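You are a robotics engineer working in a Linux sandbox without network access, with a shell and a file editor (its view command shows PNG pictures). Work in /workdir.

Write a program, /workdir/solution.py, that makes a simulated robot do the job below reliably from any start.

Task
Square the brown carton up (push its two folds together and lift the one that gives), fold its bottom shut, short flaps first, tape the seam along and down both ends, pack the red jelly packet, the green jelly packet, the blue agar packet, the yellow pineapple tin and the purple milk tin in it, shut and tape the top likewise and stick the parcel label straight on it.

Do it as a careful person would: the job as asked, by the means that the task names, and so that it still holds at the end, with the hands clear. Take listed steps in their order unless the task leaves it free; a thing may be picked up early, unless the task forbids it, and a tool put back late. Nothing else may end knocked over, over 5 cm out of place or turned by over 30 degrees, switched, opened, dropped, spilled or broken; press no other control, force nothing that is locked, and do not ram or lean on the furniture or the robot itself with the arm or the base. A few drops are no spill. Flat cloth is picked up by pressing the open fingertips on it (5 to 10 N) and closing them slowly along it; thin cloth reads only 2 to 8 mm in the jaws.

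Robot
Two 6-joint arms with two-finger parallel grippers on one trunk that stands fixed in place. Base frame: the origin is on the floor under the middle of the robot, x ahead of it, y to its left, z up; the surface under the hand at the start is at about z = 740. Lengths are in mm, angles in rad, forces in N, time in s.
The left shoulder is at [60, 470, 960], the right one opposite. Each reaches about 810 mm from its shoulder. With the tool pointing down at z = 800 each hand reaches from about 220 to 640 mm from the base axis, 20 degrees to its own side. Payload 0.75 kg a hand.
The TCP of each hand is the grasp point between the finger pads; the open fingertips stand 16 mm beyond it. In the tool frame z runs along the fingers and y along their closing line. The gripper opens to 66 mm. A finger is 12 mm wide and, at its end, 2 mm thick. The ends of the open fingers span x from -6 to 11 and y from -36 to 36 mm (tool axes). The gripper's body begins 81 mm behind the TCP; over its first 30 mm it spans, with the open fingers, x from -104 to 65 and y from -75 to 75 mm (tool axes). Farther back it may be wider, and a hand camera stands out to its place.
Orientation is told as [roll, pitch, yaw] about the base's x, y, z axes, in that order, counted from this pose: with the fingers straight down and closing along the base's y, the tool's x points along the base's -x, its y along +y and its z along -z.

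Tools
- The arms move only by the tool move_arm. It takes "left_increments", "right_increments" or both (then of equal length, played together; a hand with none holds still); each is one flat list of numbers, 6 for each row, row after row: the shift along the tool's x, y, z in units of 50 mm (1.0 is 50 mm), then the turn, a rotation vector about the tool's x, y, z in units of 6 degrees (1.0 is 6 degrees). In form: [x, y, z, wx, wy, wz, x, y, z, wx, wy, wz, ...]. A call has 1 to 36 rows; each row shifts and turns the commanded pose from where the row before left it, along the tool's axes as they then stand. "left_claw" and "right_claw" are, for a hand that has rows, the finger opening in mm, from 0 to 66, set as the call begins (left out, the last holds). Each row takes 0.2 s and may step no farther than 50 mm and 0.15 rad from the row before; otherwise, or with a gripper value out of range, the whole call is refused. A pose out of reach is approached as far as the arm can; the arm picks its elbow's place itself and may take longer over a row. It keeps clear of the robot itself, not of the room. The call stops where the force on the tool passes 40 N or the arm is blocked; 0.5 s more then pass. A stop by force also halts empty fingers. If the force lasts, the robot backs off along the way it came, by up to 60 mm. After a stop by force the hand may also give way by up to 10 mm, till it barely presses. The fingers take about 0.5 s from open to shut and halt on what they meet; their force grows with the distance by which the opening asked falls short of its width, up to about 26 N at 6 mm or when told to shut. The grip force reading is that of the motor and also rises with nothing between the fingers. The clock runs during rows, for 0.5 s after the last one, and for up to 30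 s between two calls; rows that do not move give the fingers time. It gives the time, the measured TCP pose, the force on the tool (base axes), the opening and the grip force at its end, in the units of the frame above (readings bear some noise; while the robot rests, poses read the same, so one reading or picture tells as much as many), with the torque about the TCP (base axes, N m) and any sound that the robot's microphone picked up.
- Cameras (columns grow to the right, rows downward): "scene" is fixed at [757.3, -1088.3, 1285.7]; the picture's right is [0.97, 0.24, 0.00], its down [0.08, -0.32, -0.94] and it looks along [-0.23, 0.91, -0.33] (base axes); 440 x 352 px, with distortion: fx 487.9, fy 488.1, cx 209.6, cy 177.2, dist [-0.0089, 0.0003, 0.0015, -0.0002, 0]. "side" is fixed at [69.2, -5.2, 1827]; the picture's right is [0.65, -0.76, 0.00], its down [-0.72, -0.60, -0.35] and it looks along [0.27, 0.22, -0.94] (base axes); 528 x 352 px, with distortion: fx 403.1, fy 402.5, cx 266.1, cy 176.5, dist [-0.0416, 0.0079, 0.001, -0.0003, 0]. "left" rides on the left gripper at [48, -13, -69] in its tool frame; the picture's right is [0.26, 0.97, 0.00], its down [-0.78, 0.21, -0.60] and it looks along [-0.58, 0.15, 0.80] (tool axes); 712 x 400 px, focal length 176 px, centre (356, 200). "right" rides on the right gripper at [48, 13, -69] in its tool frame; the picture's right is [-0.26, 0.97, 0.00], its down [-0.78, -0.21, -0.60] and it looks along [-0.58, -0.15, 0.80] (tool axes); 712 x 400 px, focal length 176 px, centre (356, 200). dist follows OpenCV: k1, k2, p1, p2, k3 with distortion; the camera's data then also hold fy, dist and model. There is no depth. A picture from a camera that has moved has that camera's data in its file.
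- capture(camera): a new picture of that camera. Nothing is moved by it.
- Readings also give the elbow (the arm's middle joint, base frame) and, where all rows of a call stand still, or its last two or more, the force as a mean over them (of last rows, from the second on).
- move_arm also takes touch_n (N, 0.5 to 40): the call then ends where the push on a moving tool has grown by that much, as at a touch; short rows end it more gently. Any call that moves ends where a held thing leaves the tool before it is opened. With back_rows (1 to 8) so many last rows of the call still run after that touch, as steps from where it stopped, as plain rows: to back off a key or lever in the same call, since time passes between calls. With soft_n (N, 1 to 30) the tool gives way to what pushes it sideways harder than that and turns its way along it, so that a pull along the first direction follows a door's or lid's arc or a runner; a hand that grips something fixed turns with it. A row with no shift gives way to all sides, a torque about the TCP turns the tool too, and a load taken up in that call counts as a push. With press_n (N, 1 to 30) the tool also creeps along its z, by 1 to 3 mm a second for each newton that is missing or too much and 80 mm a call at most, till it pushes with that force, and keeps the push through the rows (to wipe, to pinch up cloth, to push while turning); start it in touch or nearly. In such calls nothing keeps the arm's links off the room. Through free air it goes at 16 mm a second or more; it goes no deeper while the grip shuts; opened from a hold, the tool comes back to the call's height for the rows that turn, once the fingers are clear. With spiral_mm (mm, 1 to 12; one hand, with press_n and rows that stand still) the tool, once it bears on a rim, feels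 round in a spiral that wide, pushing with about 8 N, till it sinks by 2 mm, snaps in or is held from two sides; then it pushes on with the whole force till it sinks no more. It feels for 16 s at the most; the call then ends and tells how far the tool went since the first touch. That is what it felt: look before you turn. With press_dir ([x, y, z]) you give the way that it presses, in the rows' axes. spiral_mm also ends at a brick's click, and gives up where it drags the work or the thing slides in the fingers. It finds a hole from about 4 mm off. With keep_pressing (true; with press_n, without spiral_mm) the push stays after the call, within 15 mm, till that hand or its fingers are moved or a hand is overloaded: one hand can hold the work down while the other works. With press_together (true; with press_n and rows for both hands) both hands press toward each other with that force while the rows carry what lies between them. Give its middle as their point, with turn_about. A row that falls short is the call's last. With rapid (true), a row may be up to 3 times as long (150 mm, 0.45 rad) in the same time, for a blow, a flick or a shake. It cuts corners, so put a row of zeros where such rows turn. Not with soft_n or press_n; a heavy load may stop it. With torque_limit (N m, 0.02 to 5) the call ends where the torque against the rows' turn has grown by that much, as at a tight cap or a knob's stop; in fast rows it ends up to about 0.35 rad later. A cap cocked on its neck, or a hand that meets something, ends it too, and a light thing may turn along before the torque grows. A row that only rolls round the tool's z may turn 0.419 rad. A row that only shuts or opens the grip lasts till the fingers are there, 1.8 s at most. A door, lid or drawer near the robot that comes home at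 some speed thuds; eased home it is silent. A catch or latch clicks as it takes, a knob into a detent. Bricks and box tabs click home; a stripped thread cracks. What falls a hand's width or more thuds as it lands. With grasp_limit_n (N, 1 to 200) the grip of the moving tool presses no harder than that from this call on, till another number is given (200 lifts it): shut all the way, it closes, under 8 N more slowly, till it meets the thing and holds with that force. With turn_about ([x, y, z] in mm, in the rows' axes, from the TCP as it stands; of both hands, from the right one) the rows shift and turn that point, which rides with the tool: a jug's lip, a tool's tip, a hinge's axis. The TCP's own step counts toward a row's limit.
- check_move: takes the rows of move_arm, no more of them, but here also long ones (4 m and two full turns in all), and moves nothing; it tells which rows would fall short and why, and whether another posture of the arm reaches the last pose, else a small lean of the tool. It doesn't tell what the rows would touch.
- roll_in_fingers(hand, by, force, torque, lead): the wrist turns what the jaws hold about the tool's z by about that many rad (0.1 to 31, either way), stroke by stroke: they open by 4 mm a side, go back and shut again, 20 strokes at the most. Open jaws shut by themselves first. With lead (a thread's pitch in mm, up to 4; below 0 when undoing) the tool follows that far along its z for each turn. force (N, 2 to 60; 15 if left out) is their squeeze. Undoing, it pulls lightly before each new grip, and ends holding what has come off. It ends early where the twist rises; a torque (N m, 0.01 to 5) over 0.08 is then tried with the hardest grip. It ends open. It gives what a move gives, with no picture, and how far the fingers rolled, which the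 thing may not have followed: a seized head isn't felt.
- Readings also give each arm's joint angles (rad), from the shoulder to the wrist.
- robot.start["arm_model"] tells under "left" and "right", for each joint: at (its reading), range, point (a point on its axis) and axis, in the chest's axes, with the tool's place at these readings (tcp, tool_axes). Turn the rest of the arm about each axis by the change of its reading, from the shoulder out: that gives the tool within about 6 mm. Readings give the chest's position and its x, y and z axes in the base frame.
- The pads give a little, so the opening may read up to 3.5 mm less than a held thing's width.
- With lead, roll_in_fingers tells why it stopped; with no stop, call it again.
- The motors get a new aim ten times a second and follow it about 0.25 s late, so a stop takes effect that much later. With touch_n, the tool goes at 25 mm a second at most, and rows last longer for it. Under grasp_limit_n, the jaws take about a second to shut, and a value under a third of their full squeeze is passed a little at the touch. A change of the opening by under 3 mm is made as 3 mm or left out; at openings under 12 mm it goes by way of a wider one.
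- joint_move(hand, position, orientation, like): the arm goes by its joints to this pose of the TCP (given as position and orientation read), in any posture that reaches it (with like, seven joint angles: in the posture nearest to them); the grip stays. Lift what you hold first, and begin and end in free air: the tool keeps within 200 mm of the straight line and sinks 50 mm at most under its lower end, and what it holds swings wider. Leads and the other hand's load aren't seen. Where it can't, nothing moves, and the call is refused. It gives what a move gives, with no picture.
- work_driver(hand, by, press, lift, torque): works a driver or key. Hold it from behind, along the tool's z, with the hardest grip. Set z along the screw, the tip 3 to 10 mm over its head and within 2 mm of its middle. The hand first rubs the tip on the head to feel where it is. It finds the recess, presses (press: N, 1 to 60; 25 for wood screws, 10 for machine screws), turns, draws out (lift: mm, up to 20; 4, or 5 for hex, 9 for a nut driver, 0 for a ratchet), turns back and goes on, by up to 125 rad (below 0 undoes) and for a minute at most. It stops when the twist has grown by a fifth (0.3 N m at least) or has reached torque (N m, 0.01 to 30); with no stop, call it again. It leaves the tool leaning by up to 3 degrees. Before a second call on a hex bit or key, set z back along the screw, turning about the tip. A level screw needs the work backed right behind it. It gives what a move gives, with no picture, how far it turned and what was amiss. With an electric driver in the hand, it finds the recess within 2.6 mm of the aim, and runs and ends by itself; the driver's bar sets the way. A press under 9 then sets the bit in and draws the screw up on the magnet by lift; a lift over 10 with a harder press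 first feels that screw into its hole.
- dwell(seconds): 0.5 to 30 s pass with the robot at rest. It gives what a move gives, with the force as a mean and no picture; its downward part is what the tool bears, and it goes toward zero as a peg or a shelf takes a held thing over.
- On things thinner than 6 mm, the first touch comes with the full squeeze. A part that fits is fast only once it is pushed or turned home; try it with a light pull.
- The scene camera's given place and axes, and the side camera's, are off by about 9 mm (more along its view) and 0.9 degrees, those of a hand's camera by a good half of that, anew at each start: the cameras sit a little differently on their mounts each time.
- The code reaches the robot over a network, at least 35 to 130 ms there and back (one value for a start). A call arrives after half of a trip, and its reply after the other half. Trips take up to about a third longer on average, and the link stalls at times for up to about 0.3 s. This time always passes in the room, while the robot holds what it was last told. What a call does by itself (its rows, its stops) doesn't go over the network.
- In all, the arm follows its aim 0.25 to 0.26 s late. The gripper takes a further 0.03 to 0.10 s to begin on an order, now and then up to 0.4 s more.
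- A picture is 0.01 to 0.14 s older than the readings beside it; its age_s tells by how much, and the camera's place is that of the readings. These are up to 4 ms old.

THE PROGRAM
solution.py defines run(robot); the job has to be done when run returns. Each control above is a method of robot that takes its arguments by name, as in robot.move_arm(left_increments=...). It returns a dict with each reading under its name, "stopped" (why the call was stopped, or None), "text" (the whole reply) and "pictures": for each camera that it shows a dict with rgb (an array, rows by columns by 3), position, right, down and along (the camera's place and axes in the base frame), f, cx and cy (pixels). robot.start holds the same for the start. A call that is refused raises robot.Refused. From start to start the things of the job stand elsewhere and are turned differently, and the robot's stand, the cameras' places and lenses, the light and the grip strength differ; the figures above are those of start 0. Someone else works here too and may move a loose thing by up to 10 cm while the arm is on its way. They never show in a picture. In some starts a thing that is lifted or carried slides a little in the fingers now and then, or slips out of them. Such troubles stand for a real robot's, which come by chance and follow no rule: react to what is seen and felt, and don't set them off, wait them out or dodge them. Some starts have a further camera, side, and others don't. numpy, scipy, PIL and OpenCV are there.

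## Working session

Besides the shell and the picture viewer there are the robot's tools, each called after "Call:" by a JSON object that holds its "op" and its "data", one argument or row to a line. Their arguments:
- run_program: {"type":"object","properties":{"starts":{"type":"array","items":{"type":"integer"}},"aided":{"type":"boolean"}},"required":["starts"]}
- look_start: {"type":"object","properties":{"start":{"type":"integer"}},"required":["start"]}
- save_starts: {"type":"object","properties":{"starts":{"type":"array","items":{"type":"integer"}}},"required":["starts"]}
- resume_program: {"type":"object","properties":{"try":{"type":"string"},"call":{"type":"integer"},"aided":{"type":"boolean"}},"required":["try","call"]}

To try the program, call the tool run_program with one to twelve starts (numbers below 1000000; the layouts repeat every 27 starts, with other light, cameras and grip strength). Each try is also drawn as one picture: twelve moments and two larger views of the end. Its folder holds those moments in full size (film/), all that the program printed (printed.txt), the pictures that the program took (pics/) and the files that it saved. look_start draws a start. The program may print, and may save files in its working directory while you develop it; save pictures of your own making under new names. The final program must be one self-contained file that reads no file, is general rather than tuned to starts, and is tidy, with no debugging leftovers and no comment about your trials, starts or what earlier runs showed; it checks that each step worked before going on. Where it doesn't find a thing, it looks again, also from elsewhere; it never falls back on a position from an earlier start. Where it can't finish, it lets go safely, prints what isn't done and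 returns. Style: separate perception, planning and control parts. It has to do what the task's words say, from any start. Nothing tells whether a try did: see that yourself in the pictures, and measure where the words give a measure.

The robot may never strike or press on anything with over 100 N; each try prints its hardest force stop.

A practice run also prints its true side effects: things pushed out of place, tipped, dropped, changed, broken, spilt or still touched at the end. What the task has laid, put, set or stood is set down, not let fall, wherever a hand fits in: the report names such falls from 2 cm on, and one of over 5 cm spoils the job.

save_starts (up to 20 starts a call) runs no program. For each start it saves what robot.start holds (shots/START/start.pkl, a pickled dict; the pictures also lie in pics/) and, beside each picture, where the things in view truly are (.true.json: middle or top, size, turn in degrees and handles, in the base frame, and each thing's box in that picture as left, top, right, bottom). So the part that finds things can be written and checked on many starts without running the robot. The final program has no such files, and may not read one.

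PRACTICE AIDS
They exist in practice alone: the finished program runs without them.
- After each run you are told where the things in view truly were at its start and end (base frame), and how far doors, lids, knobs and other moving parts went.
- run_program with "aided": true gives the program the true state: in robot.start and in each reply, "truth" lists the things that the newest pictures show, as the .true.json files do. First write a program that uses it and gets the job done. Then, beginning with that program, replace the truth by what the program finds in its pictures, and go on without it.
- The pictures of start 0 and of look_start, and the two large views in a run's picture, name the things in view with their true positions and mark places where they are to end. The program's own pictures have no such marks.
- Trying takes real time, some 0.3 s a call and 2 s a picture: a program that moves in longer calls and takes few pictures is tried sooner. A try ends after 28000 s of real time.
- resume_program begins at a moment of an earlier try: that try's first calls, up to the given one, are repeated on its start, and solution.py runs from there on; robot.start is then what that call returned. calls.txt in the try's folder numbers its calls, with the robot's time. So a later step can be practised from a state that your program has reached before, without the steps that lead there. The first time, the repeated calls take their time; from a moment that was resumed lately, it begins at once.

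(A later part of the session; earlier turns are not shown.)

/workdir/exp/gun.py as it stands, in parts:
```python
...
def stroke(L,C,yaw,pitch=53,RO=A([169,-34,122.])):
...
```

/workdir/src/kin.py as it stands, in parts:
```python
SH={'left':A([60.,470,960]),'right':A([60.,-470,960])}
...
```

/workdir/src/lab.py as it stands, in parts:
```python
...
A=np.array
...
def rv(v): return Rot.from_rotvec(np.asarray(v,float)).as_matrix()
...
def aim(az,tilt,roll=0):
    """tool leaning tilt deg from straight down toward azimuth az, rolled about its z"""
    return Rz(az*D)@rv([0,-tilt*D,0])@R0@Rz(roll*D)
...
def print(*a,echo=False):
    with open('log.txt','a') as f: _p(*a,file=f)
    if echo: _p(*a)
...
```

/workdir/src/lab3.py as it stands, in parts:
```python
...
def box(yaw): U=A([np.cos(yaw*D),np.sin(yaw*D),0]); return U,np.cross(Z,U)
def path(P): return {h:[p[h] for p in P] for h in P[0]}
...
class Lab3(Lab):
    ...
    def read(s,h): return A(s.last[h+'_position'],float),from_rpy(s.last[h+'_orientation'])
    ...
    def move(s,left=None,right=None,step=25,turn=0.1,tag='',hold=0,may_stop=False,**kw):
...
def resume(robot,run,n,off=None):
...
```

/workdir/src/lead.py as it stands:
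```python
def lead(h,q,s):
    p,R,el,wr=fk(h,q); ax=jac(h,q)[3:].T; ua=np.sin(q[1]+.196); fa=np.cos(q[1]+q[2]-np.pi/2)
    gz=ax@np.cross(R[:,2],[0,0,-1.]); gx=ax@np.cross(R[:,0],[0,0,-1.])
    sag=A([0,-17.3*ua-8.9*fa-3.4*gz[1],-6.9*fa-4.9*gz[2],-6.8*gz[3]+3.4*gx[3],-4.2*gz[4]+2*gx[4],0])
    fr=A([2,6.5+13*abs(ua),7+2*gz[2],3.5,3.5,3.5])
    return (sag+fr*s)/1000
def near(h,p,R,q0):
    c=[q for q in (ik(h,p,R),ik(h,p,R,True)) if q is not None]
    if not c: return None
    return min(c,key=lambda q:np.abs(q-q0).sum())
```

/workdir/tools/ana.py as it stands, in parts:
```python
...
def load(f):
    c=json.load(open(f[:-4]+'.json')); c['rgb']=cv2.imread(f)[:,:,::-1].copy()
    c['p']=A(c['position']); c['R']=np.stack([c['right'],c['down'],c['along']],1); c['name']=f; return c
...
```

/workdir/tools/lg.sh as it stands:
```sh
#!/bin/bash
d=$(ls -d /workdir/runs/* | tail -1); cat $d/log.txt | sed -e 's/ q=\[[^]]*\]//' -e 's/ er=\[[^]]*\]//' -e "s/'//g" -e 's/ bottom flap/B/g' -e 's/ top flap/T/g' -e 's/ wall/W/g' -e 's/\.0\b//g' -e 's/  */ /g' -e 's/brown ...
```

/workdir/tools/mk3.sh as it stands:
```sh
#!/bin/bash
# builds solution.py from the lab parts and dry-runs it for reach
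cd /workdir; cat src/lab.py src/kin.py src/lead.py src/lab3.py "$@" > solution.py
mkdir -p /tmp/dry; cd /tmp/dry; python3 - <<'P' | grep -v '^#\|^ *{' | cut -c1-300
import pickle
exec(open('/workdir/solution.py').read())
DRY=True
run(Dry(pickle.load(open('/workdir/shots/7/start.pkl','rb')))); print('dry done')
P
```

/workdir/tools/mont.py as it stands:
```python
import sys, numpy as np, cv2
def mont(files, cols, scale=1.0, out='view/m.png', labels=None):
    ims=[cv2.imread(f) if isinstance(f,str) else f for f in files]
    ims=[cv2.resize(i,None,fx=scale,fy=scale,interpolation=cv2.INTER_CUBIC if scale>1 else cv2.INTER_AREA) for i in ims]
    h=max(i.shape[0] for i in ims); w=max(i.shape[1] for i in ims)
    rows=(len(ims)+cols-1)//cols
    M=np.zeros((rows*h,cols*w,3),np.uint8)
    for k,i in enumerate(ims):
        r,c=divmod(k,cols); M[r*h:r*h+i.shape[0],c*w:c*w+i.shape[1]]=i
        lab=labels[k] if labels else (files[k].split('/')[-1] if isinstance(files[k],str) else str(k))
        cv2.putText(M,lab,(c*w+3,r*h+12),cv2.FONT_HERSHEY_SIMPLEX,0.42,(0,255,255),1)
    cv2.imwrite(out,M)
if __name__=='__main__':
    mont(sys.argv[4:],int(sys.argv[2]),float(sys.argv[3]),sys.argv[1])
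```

View /workdir/view/a.png

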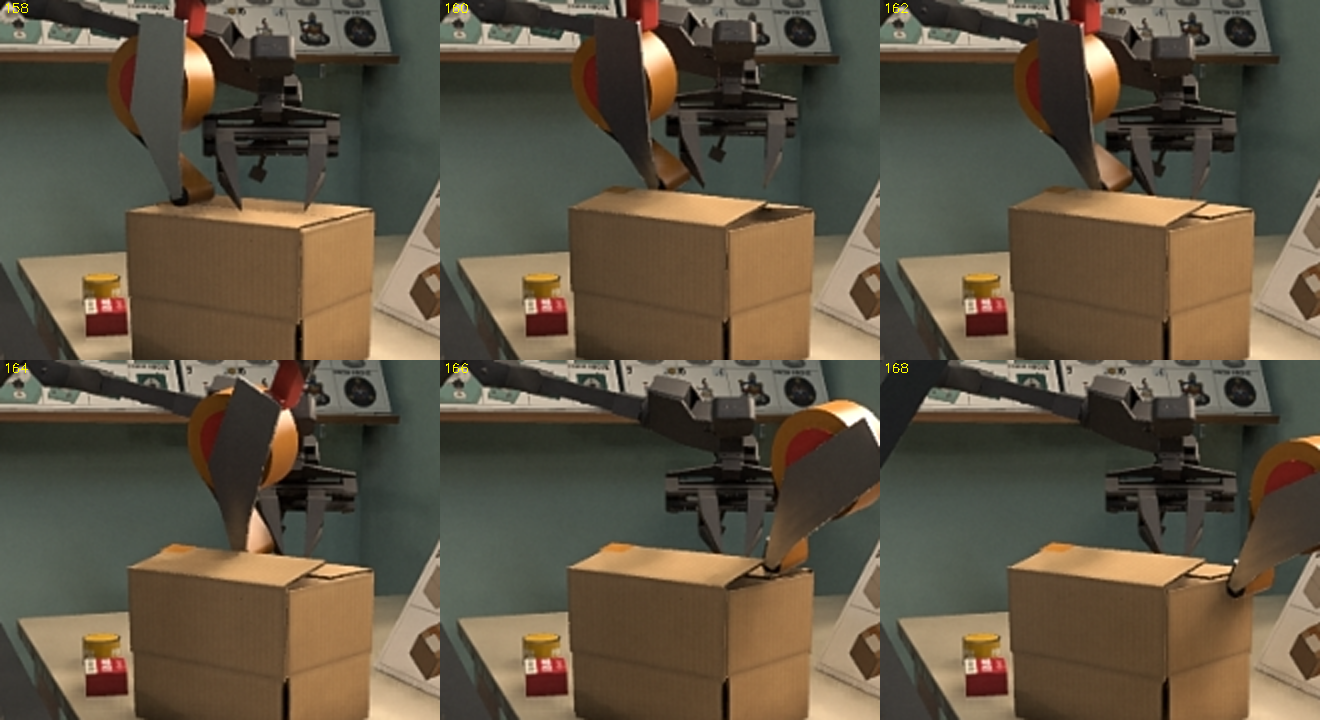

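```bash
cd /workdir; cat > exp/g17.py <<'E'
DRY=False
def job(robot):
    L=resume(robot,44,114)
    C=A([422,8,0.]); yaw=-52; U,V=box(yaw)
    at,lk=stroke(L,C,yaw)
    def tip(u,v,z,az,tilt,F=(0,0)): R=aim(az,tilt); return (C+u*U+v*V+z*Z-R@A([0,0,16]),R,F[0]*V+F[1]*Z)
    L.move(left=[tip(30,0,918,-108,50),tip(30,0,965,-108,50)],step=12); lk('scene')
    L.move(left=[tip(15,55,965,-108,50),tip(15,55,935,-108,50)],step=12,left_claw=30)
    L.move(left=[tip(15,55,914,-108,50,(0,-4)),tip(15,55,910,-108,50,(0,-20))],step=4); lk('scene')
    L.move(right=at(-123,852,0,v=-4),step=5)
    L.move(right=at(-121,852,0,fu=11,v=-7),step=5,hold=1); lk('scene')
    L.move(right=[at(-121,898,2,fu=11,v=-7)],step=8); lk('scene')
    L.move(right=[at(-124,900,6),at(-124,945,12),at(-98,945,12),at(-98,935,12)],step=8)
    L.move(right=[at(-98,921,12,fz=-11)],step=4,hold=2); lk('scene')
    L.move(right=at(0,921,20,fz=-11,fu=2),step=7); lk('scene')
    L.move(right=at(96,921,58,fz=-8,fu=2),step=7); lk('scene')
    L.move(right=[at(100,922,62),at(130,922,66),at(130,902,70),at(121,898,70,fu=-8)],step=5); lk('scene')
    L.move(right=at(121,853,70,fu=-8),step=5); lk('scene')
    L.move(right=at(121,853,36,fu=-5),step=5,turn=.05); lk('scene')
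    L.move(right=[at(160,853,40),at(200,950,30,v=-100)],step=15); lk('scene')
    L.move(left=[tip(15,55,918,-108,50),tip(20,58,980,-108,50),tip(-170,0,960,-60,50)],left_claw=66); lk('left','scene')
E
tools/mk3.sh exp/gun.py exp/g17.py; cat > tools/lv.py <<'E'
import cv2,glob,numpy as np
d=sorted(glob.glob('/workdir/runs/*'))[-1]
a=cv2.imread(sorted(glob.glob(d+'/pics/*left.png'))[-1]); b=cv2.imread(sorted(glob.glob(d+'/pics/*scene.png'))[-1])
b=cv2.resize(b[60:260,100:350],(500,400)); cv2.imwrite('/workdir/view/a.png',np.hstack([a[::-1,::-1],b]))
E
```

```text
dry done
```

Call:
{"op": "resume_program", "data": {
  "try": "044_start7",
  "call": 114,
  "aided": true
}}

```text
start 7: the program ran to its end; ended at 218 s after 28 calls; force stops 0; side effects: pc gun is still touched; picture: runs/052_start7/film.png
truly, at the start (base frame, mm): brown carton middle [440.0, -13.0, 742.0], turned -96.0 degrees; red jelly packet middle [299.0, 198.0, 755.0], turned -99.0 degrees; brown carton inside top [401.0, -9.0, 818.0], turned -96.0 degrees; green jelly packet middle [414.0, 221.0, 755.0], turned -92.0 degrees; blue agar packet middle [407.0, 323.0, 752.0], turned -88.0 degrees; yellow pineapple tin middle [320.0, 332.0, 758.0], turned -97.0 degrees; purple milk tin middle [369.0, -496.0, 757.0], turned -90.0 degrees; parcel label middle [583.0, 287.0, 815.0], turned -105.0 degrees; brown carton back bottom flap middle [341.0, -153.0, 751.0], turned to 0.0 degrees (shut 90.0, open 0.0); brown carton front bottom flap middle [357.0, -4.0, 742.0], turned to 0.0 degrees (shut 90.0, open 0.0); brown carton left bottom flap middle [364.0, 26.0, 748.0], turned to 0.0 degrees (shut 90.0, open 0.0); brown carton back wall middle [425.0, -162.0, 751.0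], turned to 178.0 degrees (shut 90.0, open 0.0); brown carton right bottom flap middle [342.0, -183.0, 744.0], turned to -0.0 degrees (shut 90.0, open 0.0); brown carton left wall middle [444.0, 17.0, 748.0], turned to 2.0 degrees (shut 90.0, open 0.0); brown carton right wall middle [421.0, -192.0, 744.0], turned to 2.0 degrees (shut 90.0, open 0.0); brown carton back top flap middle [508.0, -171.0, 751.0], turned to 0.0 degrees (shut 90.0, open 0.0)
truly, at the end (base frame, mm): brown carton middle [602.0, -195.0, 861.0], turned 7.0 degrees; red jelly packet middle [299.0, 198.0, 755.0], turned -99.0 degrees; brown carton inside top [593.0, -118.0, 901.0], turned 7.0 degrees; green jelly packet middle [414.0, 221.0, 755.0], turned -92.0 degrees; blue agar packet middle [407.0, 323.0, 752.0], turned -88.0 degrees; yellow pineapple tin middle [320.0, 332.0, 758.0], turned -97.0 degrees; purple milk tin middle [369.0, -496.0, 757.0], turned -90.0 degrees; parcel label middle [583.0, 287.0, 815.0], turned -105.0 degrees; red tape gun middle [458.0, -248.0, 1094.0], turned 159.0 degrees; brown carton front bottom flap middle [598.0, -164.0, 930.0], turned to 53.2 degrees (shut 90.0, open 0.0); brown carton left bottom flap middle [527.0, -127.0, 904.0], turned to 88.4 degrees (shut 90.0, open 0.0); brown carton back bottom flap middle [592.0, -71.0, 930.0], turned to 51.7 degrees (shut 90.0, open 0.0); brown carton left wall middle [489.0, -130.0, 861.0], turned to 88.3 degrees (shut 90.0, open 0.0); brown carton right bottom flap middle [663.0, -109.0, 904.0], turned to 88.3 degrees (shut 90.0, open 0.0); brown carton back wall middle [588.0, -42.0, 861.0], turned to 91.7 degrees (shut 90.0, open 0.0); label feeder middle [608.0, 280.0, 777.0], turned -105.0 degrees
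truly, parts that move: brown carton back bottom flap turns from 90 (shut) to 0 (open) degrees: 0 at the start, 0 to 90.3 on the way, 51.7 at the end; brown carton front bottom flap turns from 90 (shut) to 0 (open) degrees: 0 at the start, 0 to 90.3 on the way, 53.2 at the end; brown carton left bottom flap turns from 90 (shut) to 0 (open) degrees: 0 at the start, 0 to 90.3 on the way, 88.4 at the end; brown carton back wall turns from 90 (shut) to 0 (open) degrees: 178 at the start, 87.6 to 178 on the way, 91.7 at the end; brown carton right bottom flap turns from 90 (shut) to 0 (open) degrees: -0 at the start, -0 to 90.2 on the way, 88.3 at the end; brown carton left wall turns from 90 (shut) to 0 (open) degrees: 2 at the start, 2 to 92.4 on the way, 88.3 at the end; brown carton right wall turns from 90 (shut) to 0 (open) degrees: 2 at the start, 2 to 89.1 on the way, 89.1 at the end; brown carton back top flap turns from 90 (shut) to 0 (open) degrees: 0 at the start, 0 to 11.5 on the way, 7.4 at the end
```

```bash
cd /workdir; tools/lg.sh | cut -c1-300 | sed -e 's/\(T -\?[0-9]*\.[0-9][0-9]\)[0-9]*/\1/'; python3 tools/lv.py
```

```text
#115 l p=[446 -3 975] e=[ 1.3 1.2 -0.1] F=[ 3 -2 -4] g=66/0 
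 roller [-140.1 1.4 855.2] lean 2.2 (hand 2.9) side 1.2 box [421.1 7. ] -53 90 [53.2, 53.2] [] T 0.04
#117 l p=[478 41 947] e=[ 0.1 -0.5 2. ] F=[ 2 -2 5] g=30/0 
#118 l p=[478 39 927] e=[ 0. -2.2 7. ] F=[ 5 -2 30] g=30/0 
 roller [-140.1 1.4 855.2] lean 2.2 (hand 2.9) side 1.2 box [421.1 7. ] -53 90 [90.3, 53.2] [] T 0.02
#120 r p=[ 322 132 1060] e=[-3.1 0.1 -0. ] F=[ 6 18 -3] g=22/27 
#121 r p=[ 345 116 1059] e=[ 20.1 -12. -1.4] F=[ 2 23 -2] g=25/28 
 roller [-122.9 2.5 844.6] lean 5.9 (hand -4.8) side 0.2 box [421.1 7. ] -53 90 [90.3, 53.2] [] T 1.17
#123 r p=[ 347 110 1108] e=[ 18.5 -12.3 0.3] F=[-1 9 -8] g=25/27 heard:rip
 roller [-120.8 2.7 893.8] lean 7.4 (hand -3.2) side 0.5 box [421.1 7. ] -53 90 [90.3, 53.2] [] T 1.07
#125 r p=[ 362 83 1148] e=[-9.3 3. 1.8] F=[ 7 18 2] g=22/27 
#126 r p=[ 355 83 1118] e=[-15.8 3.4 -14.1] F=[1 9 0] g=22/27 
 roller [-122. -7. 902.1] lean 14 (hand 13.1) side 1.3 box [421.1 7. ] -53 90 [90.3, 52.5] [] T 0.41
#128 r p=[ 423 -2 1100] e=[-26.2 18.1 -28.3] F=[ 3 17 -2] g=26/27 heard:rip
 roller [-127.5 -11.9 904.2] lean 34.1 (hand 21.1) side -1.1 box [456.1 -15.9] -45 91 [90.3, 52.4] [] T 0.96
#130 r p=[ 585 -205 1054] e=[ 2.8 -14.8 -6.6] F=[-8 -3 0] g=24/27 
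 roller [-107.6 -13.6 920.1] lean 59.9 (hand 53.2) side -9.7 box [555.3 -97.1] -7 90 [41.4, 53.3] [] T 0.08
#132 r p=[ 591 -194 1009] e=[-22.1 36.2 7.5] F=[11 2 -5] g=22/27 
 roller [-133.1 -1.4 912.3] lean 71.4 (hand 71.7) side -16.4 box [554.7 -99.8] -5 90 [59.2, 51.7] [] T -0.33
#134 r p=[ 594 -194 968] e=[-19.6 35.8 11.8] F=[0 0 5] g=22/27 
 roller [-142. 1.4 896.2] lean 78.9 (hand 77.3) side -17.2 box [556.7 -98.8] -5 90 [81.4, 51.7] [] T 0.37
#136 r p=[ 542 -142 1046] e=[-16.3 17.1 4.1] F=[ 7 2 -5] g=22/26 heard:snap
 roller [-132.4 -17.2 867.7] lean 39.8 (hand 39.8) side -17.4 box [552.7 -95.8] -5 90 [77.9, 51.7] [] T -0.00
#138 r p=[ 512 -271 1149] e=[-3.4 -3.1 1.8] F=[10 1 -2] g=22/27 
 roller [-190.7 -112.3 950.5] lean 28.6 (hand 29.1) side -15.3 box [ 592.7 -119.1] 7 90 [51.7] [] T -0.25
#140 l p=[312 151 969] e=[ 0.5 -1.5 -1.5] F=[ 6 -5 -1] g=66/0 
 roller [-192.9 -112.3 950.9] lean 28.9 (hand 29.1) side -15.7 box [ 592.7 -119.1] 7 90 [53.2, 51.7] [] T -0.26
```

View /workdir/view/a.png

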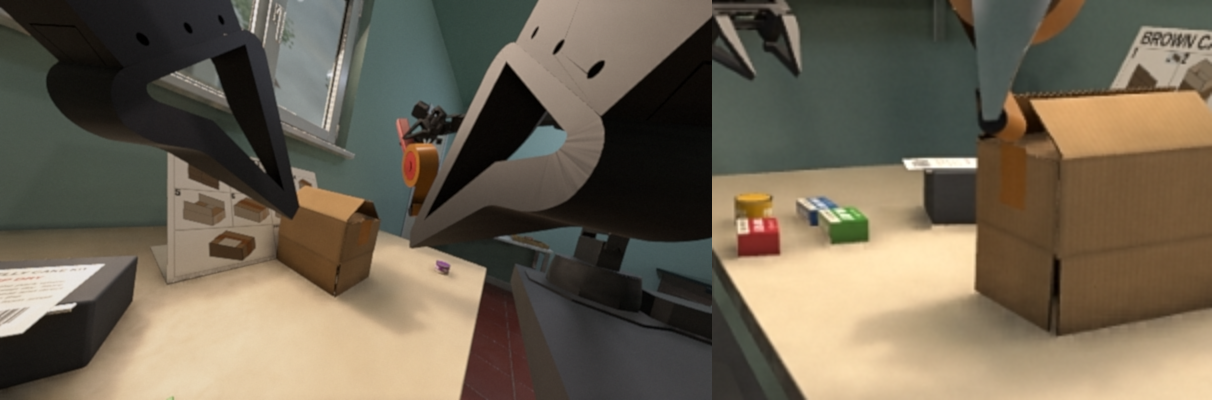

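```bash
cd /workdir; cat tools/ana.py | head -40; cat tools/rect.py | head -30; ls runs/050_start7/pics | tail -12;  ls runs/048_start7/pics | tail -32 | head -12
```

```text
import sys,glob,cv2
exec(open('/workdir/src/lab.py').read()); exec(open('/workdir/src/kin.py').read())
from scipy.ndimage import map_coordinates, gaussian_filter
from scipy.optimize import least_squares
sys.path.insert(0,'/workdir/tools')
from mont import mont
def rundir(r,s=None): return sorted(glob.glob(f'/workdir/runs/{r:03d}_start{"*" if s is None else s}'))[0]
def states(d):
    f=open(d+'/state.pkl','rb'); out=[]
    while True:
        try: out.append(pickle.load(f))
        except EOFError: return out
def load(f):
    c=json.load(open(f[:-4]+'.json')); c['rgb']=cv2.imread(f)[:,:,::-1].copy()
    c['p']=A(c['position']); c['R']=np.stack([c['right'],c['down'],c['along']],1); c['name']=f; return c
def proj(c,X,p=None,R=None):
    p=c['p'] if p is None else p; R=c['R'] if R is None else R
    Y=(np.asarray(X,float)-p)@R; z=np.maximum(Y[...,2],1e-3); x=Y[...,0]/z; y=Y[...,1]/z
    if 'dist' in c:
        k1,k2,p1,p2,k3=c['dist']; r=np.minimum(x*x+y*y,2); s=1+k1*r+k2*r*r
        x,y=x*s+2*p1*x*y+p2*(r+2*x*x),y*s+p1*(r+2*y*y)+2*p2*x*y
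    return np.stack([c['cx']-.5+c['f']*x,c['cy']-.5+c.get('fy',c['f'])*y],-1)
def truth(s):
    T={}
    for f in glob.glob(f'/workdir/shots/{s%27}/pics/*.true.json'):
        for t in json.load(open(f))['things']: T[t['name']]=t
    return T
def carton_frame(T):
    # least squares over the parts' known offsets
    K={'brown carton':(0,0),'brown carton inside':(0,-39.5),'brown carton back wall':(150.7,0),'brown carton right wall':(180.5,0),'brown carton left wall':(-30,0),'brown carton back bottom flap':(150.7,-83.7),'brown carton back top flap':(150.7,83.7),'brown carton front bottom flap':(0,-83.7),'brown carton front top flap':(0,83.7),'brown carton left bottom flap':(-30,-80),'brown carton right bottom flap':(180.5,-80),'brown carton left top flap':(-30,80)}
    a=A([K[n] for n in K if n in T]); b=A([T[n].get('centre',T[n].get('top'))[:2] for n in K if n in T])
    a0=a-a.mean(0); b0=b-b.mean(0); th=np.arctan2((a0[:,0]*b0[:,1]-a0[:,1]*b0[:,0]).sum(),(a0*b0).sum())
    R=Rz(th); return np.r_[b.mean(0)-R[:2,:2]@a.mean(0),740],R
exec(open('/workdir/tools/ana.py').read())
def rect(c,O,U,V,ur,vr,s=2,p=None,R=None,grid=50):
    u=np.arange(ur[0],ur[1],1/s); v=np.arange(vr[1],vr[0],-1/s)
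    X=A(O,float)+u[None,:,None]*A(U,float)+v[:,None,None]*A(V,float)
    px=proj(c,X,p,R).astype(np.float32)
    im=cv2.remap(c['rgb'][:,:,::-1].copy(),px[...,0],px[...,1],cv2.INTER_CUBIC)
    if grid:
        for a in np.arange(np.ceil(ur[0]/grid)*grid,ur[1],grid):
            for b in np.arange(np.ceil(vr[0]/grid)*grid,vr[1],grid):
                q=(int((a-ur[0])*s),int((vr[1]-b)*s)); cv2.drawMarker(im,q,(255,255,0),0,6)
                if a==0 or b==0: cv2.putText(im,f'{a+b:.0f}',q,0,.4,(255,255,0))
    return im
147_scene.json
147_scene.png
158_scene.json
158_scene.png
170_scene.json
170_scene.png
182_scene.json
182_scene.png
147_scene.json
147_scene.png
150_scene.json
150_scene.png
152_scene.json
152_scene.png
154_scene.json
154_scene.png
156_scene.json
156_scene.png
158_scene.json
158_scene.png
```

```bash
cd /workdir; python3 - <<'E'
import cv2,glob,numpy as np,sys
sys.path.insert(0,'tools')
from mont import mont
fs=['runs/050_start7/pics/170_scene.png','runs/050_start7/pics/182_scene.png','runs/048_start7/pics/156_scene.png','runs/048_start7/pics/178_scene.png']
mont([cv2.imread(f)[105:175,180:280] for f in fs],4,4.0,'view/a.png',[f.split('/')[-1][:3] for f in fs])
E
```

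```text
(no output)
```

View /workdir/view/a.png

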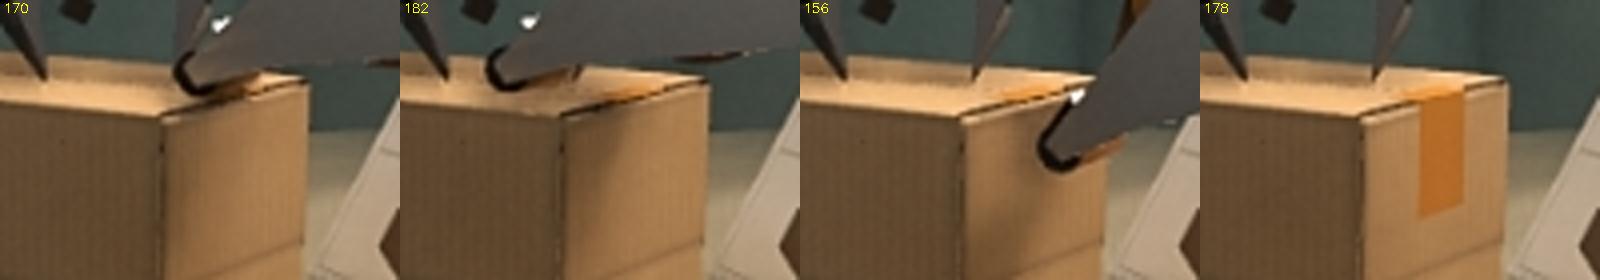

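```bash
cd /workdir; python3 - <<'E'
import pickle
s=pickle.load(open('shots/7/start.pkl','rb'))
print([k for k in s]); print(s['text'][:1500])
E
grep -h "g=[0-9]/" runs/006_start1/log.txt | head -3;  grep -l "start" /dev/null; ls runs | tr '\n' ' '
```

```text
['stopped', 'text', 'time', 'left_position', 'left_orientation', 'left_force', 'left_wrist_torque', 'left_finger_gap', 'left_finger_force', 'left_joint angles', 'left_elbow', 'right_position', 'right_orientation', 'right_force', 'right_wrist_torque', 'right_finger_gap', 'right_finger_force', 'right_joint angles', 'right_elbow', 'chest position', 'chest axes', 'pictures', 'arm_model']
time: 0.0
left_position: [336.2, 248.9, 1081.0]
left_orientation: [0.011, 0.011, -0.002]
left_force: [0.6, 0.7, -0.4]
left_wrist_torque: [0.02, 0.01, 0.0]
left_finger_gap: 66.1
left_finger_force: 0.2
left_joint angles: [0.675, -0.007, 0.0, 1.511, -0.002, 1.653, 0.674]
left_elbow: [105.2, 434.0, 1260.0]
right_position: [344.0, -75.0, 979.8]
right_orientation: [-0.012, 0.009, 0.004]
right_force: [0.1, -0.6, -0.5]
right_wrist_torque: [0.03, -0.01, 0.0]
right_finger_gap: 66.1
right_finger_force: 0.0
right_joint angles: [0.948, 0.475, 0.0, 1.162, 0.0, 1.52, 0.942]
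right_elbow: [171.1, -316.2, 1199.9]
chest position: [0.2, -0.0, 959.9]
chest axes: [[1.0, 0.0, 0.0], [0.0, 1.0, 0.0], [0.0, 0.0, 1.0]]
003_start0 004_start0 005_start7 006_start1 006_start7 007_start7 008_start7 009_start7 010_start7 011_start0 012_start0 013_start0 014_start0 015_start7 016_start7 017_start7 018_start7 019_start7 020_start7 021_start7 022_start7 023_start7 024_start7 025_start7 026_start7 027_start7 028_start7 029_start7 030_start7 031_start7 032_start7 033_start7 034_start7 035_start7 036_start7 037_start7 038_start7 039_start7 040_start7 041_start7 042_start7 043_start7 044_start7 045_start7 046_start7 047_start7 048_start7 049_start7 050_start7 051_start7 052_start7 grep: runs/006_start1/log.txt: No such file or directory
```

```bash
cd /workdir; cat exp/f9.py; echo ----; cat exp/t4.py; echo ----; cat exp/e2.py; echo ---; cat exp/e4.py; echo ---; cat exp/e8.py
```

```text
DRY=False
def job(robot):
    L=resume(robot,24,66)
    def hands(C,yaw,a,t0=60,back=0,half=107):
        U,V=box(yaw); R=aim(yaw+90,t0-a); G=C+rv(-a*D*U)@(-102*V)
        return {h:(G-s*half*U-back*R[:,2],R) for h,s in (('left',1),('right',-1))}
    C1=A([396,0,861.]); C2=A([402,-10,861.]); yaw=-50
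    L.move(**path([hands(C1+Z*8,-85,90,110),hands(C2+Z*8,-68,90,118),hands(C2+Z*8,yaw,90,118),hands(C2-Z*2,yaw,90,118)]),step=10)
    L.move(**hands(C2,yaw,90,118),left_claw=30,right_claw=30,hold=4)
    L.move(**hands(C2+Z*40,yaw,90,118))
    def where():
        L.look('scene')
        if DRY: return A([415,0,0.]),-50,*box(-50)
        t=L.truth['brown carton']; U,V=box(t['yaw']); C=A([*t['centre'][:2],0])+76.5*V; print(C,t['yaw']); return C,t['yaw'],U,V
    C,yaw,U,V=where()
    def ft(u,z,v=22,tilt=18):
        R=aim(yaw+90,tilt)
        return {h:(C-s*u*U+v*V+z*Z-R@A([0,0,16]),R) for h,s in (('left',1),('right',-1))}
    L.move(**path([ft(156,995,10,25),ft(156,950)]),left_claw=66,right_claw=66)
    L.move(**path([ft(135,945),ft(108,935),ft(100,915),ft(101,878)]),step=10)
    L.move(**ft(103,878),left_claw=0,right_claw=0,grasp_limit_n=12,hold=10)
    L.move(**ft(103,878),left_claw=50,right_claw=50,hold=3)
    L.move(**path([ft(99,930),ft(120,1000,10,25)]),step=15)
    C,yaw,U,V=where()
    def tip(u,v,z,az,tilt,F=(0,0)): R=aim(az,tilt); return (C+u*U+v*V+z*Z-R@A([0,0,16]),R,F[0]*V+F[1]*Z)
    lt=lambda u,v,z,F=(0,0):tip(u,v,z,-90,45,F)
    rt=lambda u,v,z,F=(0,0):tip(u,v,z,90,45,F)
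    L.move(left=[lt(-80,50,1020),lt(-20,100,1005),lt(0,100,964)],right=[rt(80,-50,1020),rt(20,-100,1005),rt(0,-100,964)],left_claw=4,right_claw=4); L.look('scene')
    for ph in (0,12,30,50,70,90):
        r=58; t=7; v=76.5-r*np.sin(ph*D)+t*np.cos(ph*D); z=906+r*np.cos(ph*D)+t*np.sin(ph*D)
        f=np.interp(ph,[0,12,88],[1,3.5,6]); c,s=f*np.cos(ph*D),-f*np.sin(ph*D)
        L.move(left=lt(0,v,z,(-c,s)),right=rt(0,-v,z,(c,s)),step=6,tag=str(ph))
        if ph in(12,50,90): L.look('scene')
    L.wait(5)
    L.move(left=[lt(0,30,950),lt(-20,30,1000)],right=[rt(0,-30,950),rt(60,-120,1020)],step=10)
    C,yaw,U,V=where()
    L.move(left=[lt(40,0,985)],left_claw=62)
    L.move(left=[lt(40,0,950,(0,-3)),lt(40,0,912,(0,-15))],step=6); L.look('scene','left')
----
Z=A([0,0,1.])
def box(yaw): U=A([np.cos(yaw*D),np.sin(yaw*D),0]); return U,np.cross(Z,U)
def path(P): return {h:[p[h] for p in P] for h in SH}
def run(robot):
    L=resume(robot,22,53)
    U,V=box(-95); C0=A([443,22,740.])+10*U+78*Z
    def hands(C,yaw,a,t0=60,back=0,half=105):
        U,V=box(yaw); R=aim(yaw+90,t0-a); G=C+rv(-a*D*U)@(-102*V)
        return {h:(G-s*half*U-back*R[:,2],R) for h,s in (('left',1),('right',-1))}
    L.move(**path([hands(C0+Z*130-V*50,-95,0,30),hands(C0,-95,0,55,45),hands(C0,-95,0,60,25)]),left_claw=40,right_claw=40)
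    L.move(**hands(C0,-95,0),step=10)
    L.move(**hands(C0,-95,0),left_claw=0,right_claw=0,hold=5,grasp_limit_n=12); L.look('scene')
    C1=A([392,-5,740+121.])
    def at(a):
        k=a/90; c=C0*(1-k)+C1*k; c[2]=740+121*np.sin(a*D)+77*np.cos(a*D)+15
        return hands(c,-95+10*k,a)
    L.move(**path([at(a) for a in range(0,91,10)]),step=15); L.look('scene')
    L.move(**hands(C1-Z*2,-85,90),step=5); L.look('scene')
    L.move(**hands(C1,-85,90),left_claw=20,right_claw=20,hold=4); L.look('scene')
    L.move(**path([hands(C1,-85,90,t) for t in (80,100,110)])); L.look('scene')
    L.move(**hands(C1,-85,90,110),left_claw=0,right_claw=0,hold=5); L.look('scene')
    C2=A([410,0,861.])
    L.move(**path([hands(C1+Z*8,-85,90,110),hands(C2+Z*8,-60,90,110),hands(C2-Z*2,-60,90,110)]),step=10); L.look('scene')
    L.move(**hands(C2,-60,90,110),left_claw=30,right_claw=30,hold=4); L.look('scene')
    L.move(**hands(C2+Z*45,-60,90,110)); L.look('scene','left','right')
----
def run(robot):
    L=resume(robot,8,5)
    yaw=-96.; O=A([440,-13,740.]); U=A([np.cos(yaw*D),np.sin(yaw*D),0]); W=A([0,0,1.]); V=np.cross(W,U)
    P=lambda u,v,w: O+u*U+v*V+w*W
    RL=aim(yaw,15); RR=aim(yaw+180,10)
    for d in (3,6,9):
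        L.move(left=(P(-114+d,0,19),RL),right=(P(254-d,0,21),RR),step=4)
    L.look('left','right')
    for th in (6,12,20,35,50):
        t=th*D; c=150*np.cos(t); s=150*np.sin(t)
        L.move(left=(P(-105,0,19),aim(yaw,15+max(0,th-20))),right=(P(105+c-12,0,19+s),aim(yaw+180,10+th*.5)),step=6,tag=f'th{th}')
        L.look('scene')
    for th in (70,90,105):
        t=th*D; c=140*np.cos(t); s=140*np.sin(t)
        L.move(left=(P(-118,0,19),aim(yaw,45)),right=(P(105+c+5,0,s+15),aim(yaw+180,45)),step=8,tag=f'th{th}')
        L.look('scene')
    L.move(right=(P(180,0,160),aim(yaw+180,45)),step=5)
    L.look('scene','side')
    L.wait(5)
    L.look('scene','side')
---
def run(robot):
    L=resume(robot,9,21)
    yaw=-96.; O=A([440,-13,740.]); U=A([np.cos(yaw*D),np.sin(yaw*D),0]); W=A([0,0,1.]); V=np.cross(W,U)
    P=lambda u,v,w: O+u*U+v*V+w*W
    p,R=L.des['right']; tip=p+R@A([-5,0,14])
    def at(tip,tilt): R=aim(yaw+180,tilt); return (tip-R@A([-5,0,14]),R)
    L.move(right=[at(tip,t) for t in (30,15,0)],turn=.06); L.look('scene')
    for th in (80,90,96):
        t=th*D
        L.move(right=at(P(105+135*np.cos(t)-8,0,135*np.sin(t)),0),step=6); L.look('scene')
    L.wait(10); L.look('scene')
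    for th in (80,65,45):
        t=th*D
        L.move(right=at(P(105+135*np.cos(t)+8,0,135*np.sin(t)),0),step=6); L.look('scene')
    L.by('right',U*40); L.look('scene')
    L.wait(10); L.look('scene')
---
def run(robot):
    L=resume(robot,15,26)
    yaw=-96.; O=A([440,-13,740.]); U=A([np.cos(yaw*D),np.sin(yaw*D),0]); W=A([0,0,1.]); V=np.cross(W,U)
    P=lambda u,v,w: O+u*U+v*V+w*W
    def lt(u,w,tilt): R=aim(yaw,tilt); return (P(u,0,w)-R@A([-6,0,16]),R)
    def rt(u,w,tilt): R=aim(yaw+180,tilt); return (P(u,0,w)-R@A([-5,0,14]),R)
    for d in (8,18,30,40,46):
        L.move(left=lt(105-208*np.cos(d*D),12+208*np.sin(d*D),45+min(20,d)),right=rt(100,135,d*.7),step=8,tag=str(d)); L.look('scene')
    L.move(left=lt(-30,160,65),step=4); L.look('scene')
    for u,w in ((-60,140),(-80,115),(-95,90),(-105,70),(-115,60),(-135,60)):
        L.move(left=lt(u,w,60),right=rt(103,130,30),step=5); L.look('scene')
    L.move(right=rt(140,140,30)); L.look('scene')
```

```bash
cd /workdir; cat > /tmp/rs.py <<'E'
exec(open('/workdir/src/lab.py').read()); exec(open('/workdir/src/kin.py').read())
Z=A([0,0,1.])
def box(yaw): U=A([np.cos(yaw*D),np.sin(yaw*D),0]); return U,np.cross(Z,U)
def dist(h,p,R): return np.linalg.norm(p-199.8*R[:,2]-SH[h])
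def ev(C,yaw,beta,lever,phi,top=908):
    U,V=box(yaw); C=A([*C,0.]); RO=A([lever*np.sin(beta*D),-34,lever*np.cos(beta*D)-3])
    def at(u,z,lean,phi=0):
        R=rv(lean*D*V)@aim(yaw+90,beta); p=C+u*U+(z+top-908)*Z-R@RO; return p,rv(-phi*D*V)@R
    r=[dist('right',*at(*a)) for a in ((-121,853,3,phi),(-121,903,8,phi),(-121,930,12),(135,925,58),(121,850,62))]
    def tip(u,v,z,az,tilt): R=aim(az,tilt); return (C+u*U+v*V+(z+top-908)*Z-R@A([0,0,16]),R)
    l=[dist('left',*tip(30,0,908,yaw-60,55)),dist('left',*tip(-156,22,950,yaw+90,18)),dist('left',*tip(-101,22,935,yaw+90,18)),dist('left',*tip(0,100,964,-90,45)),dist('right',*tip(156,22,950,yaw+90,18))]
    return np.round(r).astype(int).tolist(),np.round(l).astype(int).tolist()
for beta,lever,phi in ((45,203,14),(53,205,18),(38,230,12)):
  print(beta,lever,phi)
  for yaw in (-55,-48,-41):
    for C in ((420,10),(405,10),(405,-15),(390,-15)):
        print('  ',yaw,C,*ev(C,yaw,beta,lever,phi),'top',ev(C,yaw,beta,lever,phi,831)[0])
E
python3 /tmp/rs.py
```

```text
45 203 14
   -55 (420, 10) [607, 613, 596, 515, 491] [561, 470, 515, 531, 561] top [582, 581, 560, 494, 484]
   -55 (405, 10) [604, 609, 592, 501, 476] [549, 463, 507, 519, 551] top [578, 577, 555, 479, 469]
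   -55 (405, -15) [582, 588, 572, 498, 473] [564, 482, 528, 531, 536] top [555, 555, 534, 477, 466]
   -55 (390, -15) [578, 585, 567, 484, 459] [552, 476, 521, 519, 525] top [552, 551, 529, 462, 451]
   -48 (420, 10) [583, 592, 582, 564, 542] [541, 477, 521, 521, 579] top [556, 559, 545, 545, 536]
   -48 (405, 10) [579, 588, 577, 550, 527] [529, 470, 514, 508, 568] top [552, 555, 539, 530, 521]
   -48 (405, -15) [557, 568, 558, 546, 524] [544, 490, 534, 520, 554] top [529, 533, 519, 527, 517]
   -48 (390, -15) [554, 564, 553, 532, 509] [533, 484, 528, 508, 543] top [526, 529, 514, 512, 503]
   -41 (420, 10) [558, 572, 569, 612, 592] [522, 486, 529, 509, 598] top [531, 538, 531, 594, 586]
   -41 (405, 10) [555, 568, 564, 598, 577] [510, 480, 522, 497, 587] top [527, 533, 525, 580, 571]
   -41 (405, -15) [533, 548, 545, 594, 573] [525, 501, 543, 509, 572] top [504, 512, 505, 576, 567]
   -41 (390, -15) [530, 544, 540, 579, 558] [514, 495, 536, 497, 561] top [500, 508, 500, 561, 552]
53 205 18
   -55 (420, 10) [589, 595, 576, 490, 466] [561, 470, 515, 531, 561] top [566, 564, 541, 469, 461]
   -55 (405, 10) [586, 591, 571, 476, 452] [549, 463, 507, 519, 551] top [563, 561, 536, 455, 446]
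   -55 (405, -15) [564, 570, 551, 473, 448] [564, 482, 528, 531, 536] top [539, 538, 515, 452, 443]
   -55 (390, -15) [561, 566, 547, 459, 434] [552, 476, 521, 519, 525] top [536, 534, 510, 437, 428]
   -48 (420, 10) [563, 572, 560, 538, 517] [541, 477, 521, 521, 579] top [538, 540, 524, 520, 512]
   -48 (405, 10) [560, 568, 555, 524, 502] [529, 470, 514, 508, 568] top [535, 536, 519, 505, 497]
   -48 (405, -15) [537, 547, 536, 520, 498] [544, 490, 534, 520, 554] top [511, 514, 498, 501, 493]
   -48 (390, -15) [534, 544, 531, 506, 484] [533, 484, 528, 508, 543] top [508, 510, 493, 487, 478]
   -41 (420, 10) [537, 550, 546, 586, 566] [522, 486, 529, 509, 598] top [511, 517, 508, 569, 562]
   -41 (405, 10) [534, 546, 541, 572, 552] [510, 480, 522, 497, 587] top [508, 513, 503, 554, 547]
   -41 (405, -15) [511, 525, 522, 568, 547] [525, 501, 543, 509, 572] top [484, 491, 482, 550, 543]
   -41 (390, -15) [508, 522, 517, 553, 533] [514, 495, 536, 497, 561] top [481, 487, 477, 536, 528]
38 230 12
   -55 (420, 10) [636, 643, 628, 554, 528] [561, 470, 515, 531, 561] top [606, 607, 588, 531, 519]
   -55 (405, 10) [632, 639, 623, 540, 513] [549, 463, 507, 519, 551] top [602, 603, 583, 517, 504]
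   -55 (405, -15) [611, 619, 605, 538, 511] [564, 482, 528, 531, 536] top [580, 581, 563, 515, 502]
   -55 (390, -15) [607, 615, 600, 524, 497] [552, 476, 521, 519, 525] top [576, 577, 558, 500, 487]
   -48 (420, 10) [613, 625, 616, 604, 581] [541, 477, 521, 521, 579] top [582, 587, 576, 584, 572]
   -48 (405, 10) [610, 620, 611, 590, 566] [529, 470, 514, 508, 568] top [579, 583, 570, 569, 557]
   -48 (405, -15) [588, 600, 593, 588, 564] [544, 490, 534, 520, 554] top [556, 562, 550, 567, 555]
   -48 (390, -15) [585, 597, 588, 574, 549] [533, 484, 528, 508, 543] top [552, 558, 545, 552, 540]
   -41 (420, 10) [591, 607, 606, 654, 632] [522, 486, 529, 509, 598] top [559, 569, 564, 635, 624]
   -41 (405, 10) [587, 603, 600, 640, 617] [510, 480, 522, 497, 587] top [555, 564, 558, 620, 610]
   -41 (405, -15) [566, 583, 582, 636, 614] [525, 501, 543, 509, 572] top [533, 543, 539, 617, 606]
   -41 (390, -15) [563, 579, 577, 622, 599] [514, 495, 536, 497, 561] top [529, 539, 533, 602, 591]
```

```bash
cd /workdir; cat > exp/g18.py <<'E'
DRY=False
def job(robot):
    L=resume(robot,44,114)
    C=A([422,8,0.]); yaw=-52; U,V=box(yaw)
    at,lk=stroke(L,C,yaw)
    def tip(u,v,z,az,tilt,F=(0,0)): R=aim(az,tilt); return (C+u*U+v*V+z*Z-R@A([0,0,16]),R,F[0]*V+F[1]*Z)
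    L.move(left=[tip(30,0,914,-114,55,(0,-18))],turn=.04)
    L.move(right=at(-123,852,0,v=-4),step=5)
    L.move(right=at(-121,852,-3,fu=11,v=-7),step=5,hold=3); lk('scene')
    L.move(right=[at(-121,903,0,fu=11,v=-7)],step=6); lk('scene')
    L.move(right=[at(-122,905,5,fu=2),at(-122,932,8,fu=2),at(-85,932,8,fu=3)],step=6); lk('scene')
    L.move(right=[at(-85,921,8,fz=-14,fu=2)],step=4,hold=2); lk('scene')
    L.move(left=[tip(30,0,918,-114,55),tip(30,15,960,-114,55),tip(-10,110,1000,-100,55)],step=10); lk('scene','left')
    L.move(right=at(0,921,15,fz=-13,fu=2.5),step=7); lk('scene')
    L.move(right=at(96,921,45,fz=-9,fu=2.5),step=7); lk('scene','left')
    L.move(left=[tip(-35,0,970,-75,45),tip(-35,0,925,-75,45)],step=15)
    L.move(left=[tip(-35,0,914,-75,45,(0,-4)),tip(-35,0,912,-75,45,(0,-20))],step=4); lk('scene')
    L.move(right=[at(100,922,58,fu=3),at(138,922,62,fu=3),at(138,898,66,fu=1,fz=-2)],step=5); lk('scene')
    L.move(right=[at(121,896,68,fu=-8,fz=-1)],step=5); lk('scene')
    L.move(right=at(121,851,68,fu=-8,fz=-2),step=5); lk('scene')
    L.move(right=at(121,853,34,fu=-5),step=5,turn=.05); lk('scene')
    L.move(right=[at(160,853,40),at(200,950,30,v=-100)],step=15); lk('scene')
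    L.move(left=[tip(-35,0,918,-75,45),tip(-35,0,980,-75,45),tip(-150,0,990,-60,40)],left_claw=66); lk('left','scene')
E
tools/mk3.sh exp/gun.py exp/g18.py
```

```text
dry done
```

Call:
{"op": "resume_program", "data": {
  "try": "044_start7",
  "call": 114,
  "aided": true
}}

```text
start 7: the program ran to its end; ended at 224 s after 34 calls; force stops 0; side effects: pc gun is still touched; picture: runs/053_start7/film.png
truly, at the start (base frame, mm): brown carton middle [440.0, -13.0, 742.0], turned -96.0 degrees; red jelly packet middle [299.0, 198.0, 755.0], turned -99.0 degrees; brown carton inside top [401.0, -9.0, 818.0], turned -96.0 degrees; green jelly packet middle [414.0, 221.0, 755.0], turned -92.0 degrees; blue agar packet middle [407.0, 323.0, 752.0], turned -88.0 degrees; yellow pineapple tin middle [320.0, 332.0, 758.0], turned -97.0 degrees; purple milk tin middle [369.0, -496.0, 757.0], turned -90.0 degrees; parcel label middle [583.0, 287.0, 815.0], turned -105.0 degrees; brown carton back bottom flap middle [341.0, -153.0, 751.0], turned to 0.0 degrees (shut 90.0, open 0.0); brown carton front bottom flap middle [357.0, -4.0, 742.0], turned to 0.0 degrees (shut 90.0, open 0.0); brown carton left bottom flap middle [364.0, 26.0, 748.0], turned to 0.0 degrees (shut 90.0, open 0.0); brown carton back wall middle [425.0, -162.0, 751.0], turned to 178.0 degrees (shut 90.0, open 0.0); brown carton right bottom flap middle [342.0, -183.0, 744.0], turned to -0.0 degrees (shut 90.0, open 0.0); brown carton left wall middle [444.0, 17.0, 748.0], turned to 2.0 degrees (shut 90.0, open 0.0); brown carton right wall middle [421.0, -192.0, 744.0], turned to 2.0 degrees (shut 90.0, open 0.0); brown carton back top flap middle [508.0, -171.0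, 751.0], turned to 0.0 degrees (shut 90.0, open 0.0)
truly, at the end (base frame, mm): brown carton middle [360.0, -40.0, 861.0], turned -52.0 degrees; red jelly packet middle [299.0, 198.0, 755.0], turned -99.0 degrees; brown carton inside top [421.0, 8.0, 901.0], turned -52.0 degrees; green jelly packet middle [414.0, 221.0, 755.0], turned -92.0 degrees; blue agar packet middle [407.0, 323.0, 752.0], turned -88.0 degrees; yellow pineapple tin middle [320.0, 332.0, 758.0], turned -97.0 degrees; purple milk tin middle [369.0, -496.0, 757.0], turned -90.0 degrees; parcel label middle [583.0, 287.0, 815.0], turned -105.0 degrees; red tape gun middle [480.0, -238.0, 1088.0], turned 127.0 degrees; brown carton left bottom flap middle [379.0, 61.0, 901.0], turned to 93.5 degrees (shut 90.0, open 0.0); brown carton left wall middle [356.0, 91.0, 861.0], turned to 89.0 degrees (shut 90.0, open 0.0); brown carton front bottom flap middle [390.0, -16.0, 907.0], turned to 90.5 degrees (shut 90.0, open 0.0); brown carton back bottom flap middle [453.0, 29.0, 907.0], turned to 90.4 degrees (shut 90.0, open 0.0); brown carton back wall middle [483.0, 53.0, 861.0], turned to 91.0 degrees (shut 90.0, open 0.0); brown carton left top flap middle [356.0, 91.0, 782.0], turned to 0.0 degrees (shut 90.0, open 0.0); brown carton right bottom flap middle [464.0, -47.0, 902.0], turned to 92.5 degrees (shut 90.0, open 0.0)
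truly, parts that move: brown carton back bottom flap turns from 90 (shut) to 0 (open) degrees: 0 at the start, 0 to 90.5 on the way, 90.4 at the end; brown carton front bottom flap turns from 90 (shut) to 0 (open) degrees: 0 at the start, 0 to 90.6 on the way, 90.5 at the end; brown carton left bottom flap turns from 90 (shut) to 0 (open) degrees: 0 at the start, 0 to 94 on the way, 93.5 at the end; brown carton back wall turns from 90 (shut) to 0 (open) degrees: 178 at the start, 91 to 178 on the way, 91 at the end; brown carton right bottom flap turns from 90 (shut) to 0 (open) degrees: -0 at the start, -0 to 92.8 on the way, 92.5 at the end; brown carton left wall turns from 90 (shut) to 0 (open) degrees: 2 at the start, 2 to 89 on the way, 89 at the end; brown carton right wall turns from 90 (shut) to 0 (open) degrees: 2 at the start, 2 to 89 on the way, 89 at the end; brown carton back top flap turns from 90 (shut) to 0 (open) degrees: 0 at the start, 0 to 0 on the way, 0 at the end
```

```bash
cd /workdir; tools/lg.sh | cut -c1-300 | sed -e 's/\(T -\?[0-9]*\.[0-9][0-9]\)[0-9]*/\1/'; python3 tools/lv.py
```

```text
#115 l p=[444 -6 925] e=[-1.8 -2.1 2.1] F=[-10 6 22] g=66/0 
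#116 r p=[ 324 131 1060] e=[-1.8 -0.8 0. ] F=[ 5 18 -2] g=22/27 
#117 r p=[ 337 125 1062] e=[ 19.1 -11.8 4. ] F=[-7 -7 -6] g=24/27 
 roller [-121.1 5.7 848.8] lean 2.7 (hand -7.5) side 0.7 box [421.3 8.1] -52 90 [90.3, 90.3] [] T 1.34
#119 r p=[ 344 115 1112] e=[ 19.4 -13.1 0.3] F=[-3 6 -9] g=25/27 heard:rip, rip
 roller [-120.9 4.4 898.7] lean 5.8 (hand -4.9) side 0.7 box [421.3 8.1] -52 90 [90.3, 90.3] [] T 1.13
#121 r p=[ 379 74 1143] e=[ 8.5 -7.4 -0.4] F=[ 7 18 1] g=22/27 
 roller [-67. 16.1 927.1] lean 5.7 (hand 4.9) side 3.8 box [421.3 8.1] -52 90 [90.3, 90.3] [] T -0.22
#123 r p=[ 377 71 1137] e=[ 7. -10.1 5.1] F=[ 4 8 13] g=22/27 heard:snap, rip
 roller [-65.6 10.5 921. ] lean 5.6 (hand 5.2) side 3 box [421.3 8.1] -52 90 [90.5, 90.5] [] T -0.23
#125 l p=[ 505 95 1009] e=[ 0.1 -2. -0. ] F=[14 -6 0] g=66/0 
 roller [-64.3 11.7 920.4] lean 5.1 (hand 5.2) side 3.4 box [421.3 8.1] -52 90 [90.4, 90.6] [] T -0.23
#128 r p=[ 437 -12 1135] e=[-1.2 -5.9 4. ] F=[ 2 6 10] g=22/27 heard:rip, rip
 roller [ 4. 9.1 921.2] lean 14.4 (hand 13.4) side 3.3 box [420.3 7.1] -52 90 [90.4, 90.6] [] T 0.32
#130 r p=[ 563 -174 1087] e=[ 3.1 -12.1 -5.5] F=[-8 -2 0] g=24/27 heard:rip, rip, rip, rip
 roller [ 93.3 1.2 921. ] lean 48.4 (hand 40.7) side 1.1 box [420.3 7.1] -52 90 [90.4, 90.5] [] T 0.26
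#133 l p=[395 44 936] e=[-2.1 -2.9 0.2] F=[ 1 -1 3] g=66/0 
#134 l p=[396 44 927] e=[-1.7 -2.1 3.2] F=[ 2 1 32] g=66/1 
 roller [ 93.3 1.7 922. ] lean 48.4 (hand 40.5) side 1.2 box [420.3 7.1] -52 90 [90.4, 90.5] [] T 0.24
#136 r p=[ 618 -243 1015] e=[-1.2 -6. 1.2] F=[ 0 0 -1] g=22/27 
 roller [143. -0.8 888.1] lean 62.8 (hand 63) side 0.9 box [420.3 7.1] -52 90 [90.5, 90.5] [] T -0.61
#138 r p=[ 608 -227 1007] e=[-3.3 -0.3 1.5] F=[12 -5 -4] g=22/27 heard:rip
 roller [121.5 -1.4 882.3] lean 63.5 (hand 67.9) side 0.2 box [420.3 7.1] -52 90 [90.5, 90.5] [] T -0.87
#140 r p=[ 607 -225 962] e=[-4.2 2.4 1.5] F=[ 4 -6 2] g=23/26 heard:rip
 roller [122.1 -0.3 835.2] lean 62.3 (hand 67.6) side 0.2 box [420.3 7.1] -52 90 [90.5, 90.5] [] T -0.85
#142 r p=[ 550 -154 1052] e=[-4. 0.8 6.8] F=[ 7 -2 -4] g=23/27 
 roller [132.1 2.2 850.3] lean 28.7 (hand 35.7) side 1.1 box [420.3 7.1] -52 90 [90.5, 90.5] [] T -0.46
#144 r p=[ 513 -270 1147] e=[-3.1 -2.7 -0.9] F=[ 6 1 -5] g=23/26 heard:snap
 roller [ 218.2 -101.5 938.8] lean 23.7 (hand 29.6) side 0.5 box [420.3 7.1] -52 90 [90.5, 90.5] [] T -0.20
#146 l p=[ 325 133 1000] e=[ 0.8 -1.8 -1.8] F=[ 7 -6 0] g=66/0 
 roller [ 220.9 -103. 938.7] lean 23 (hand 29.7) side 0.1 box [420.3 7.1] -52 90 [90.5, 90.4] [] T -0.21
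```

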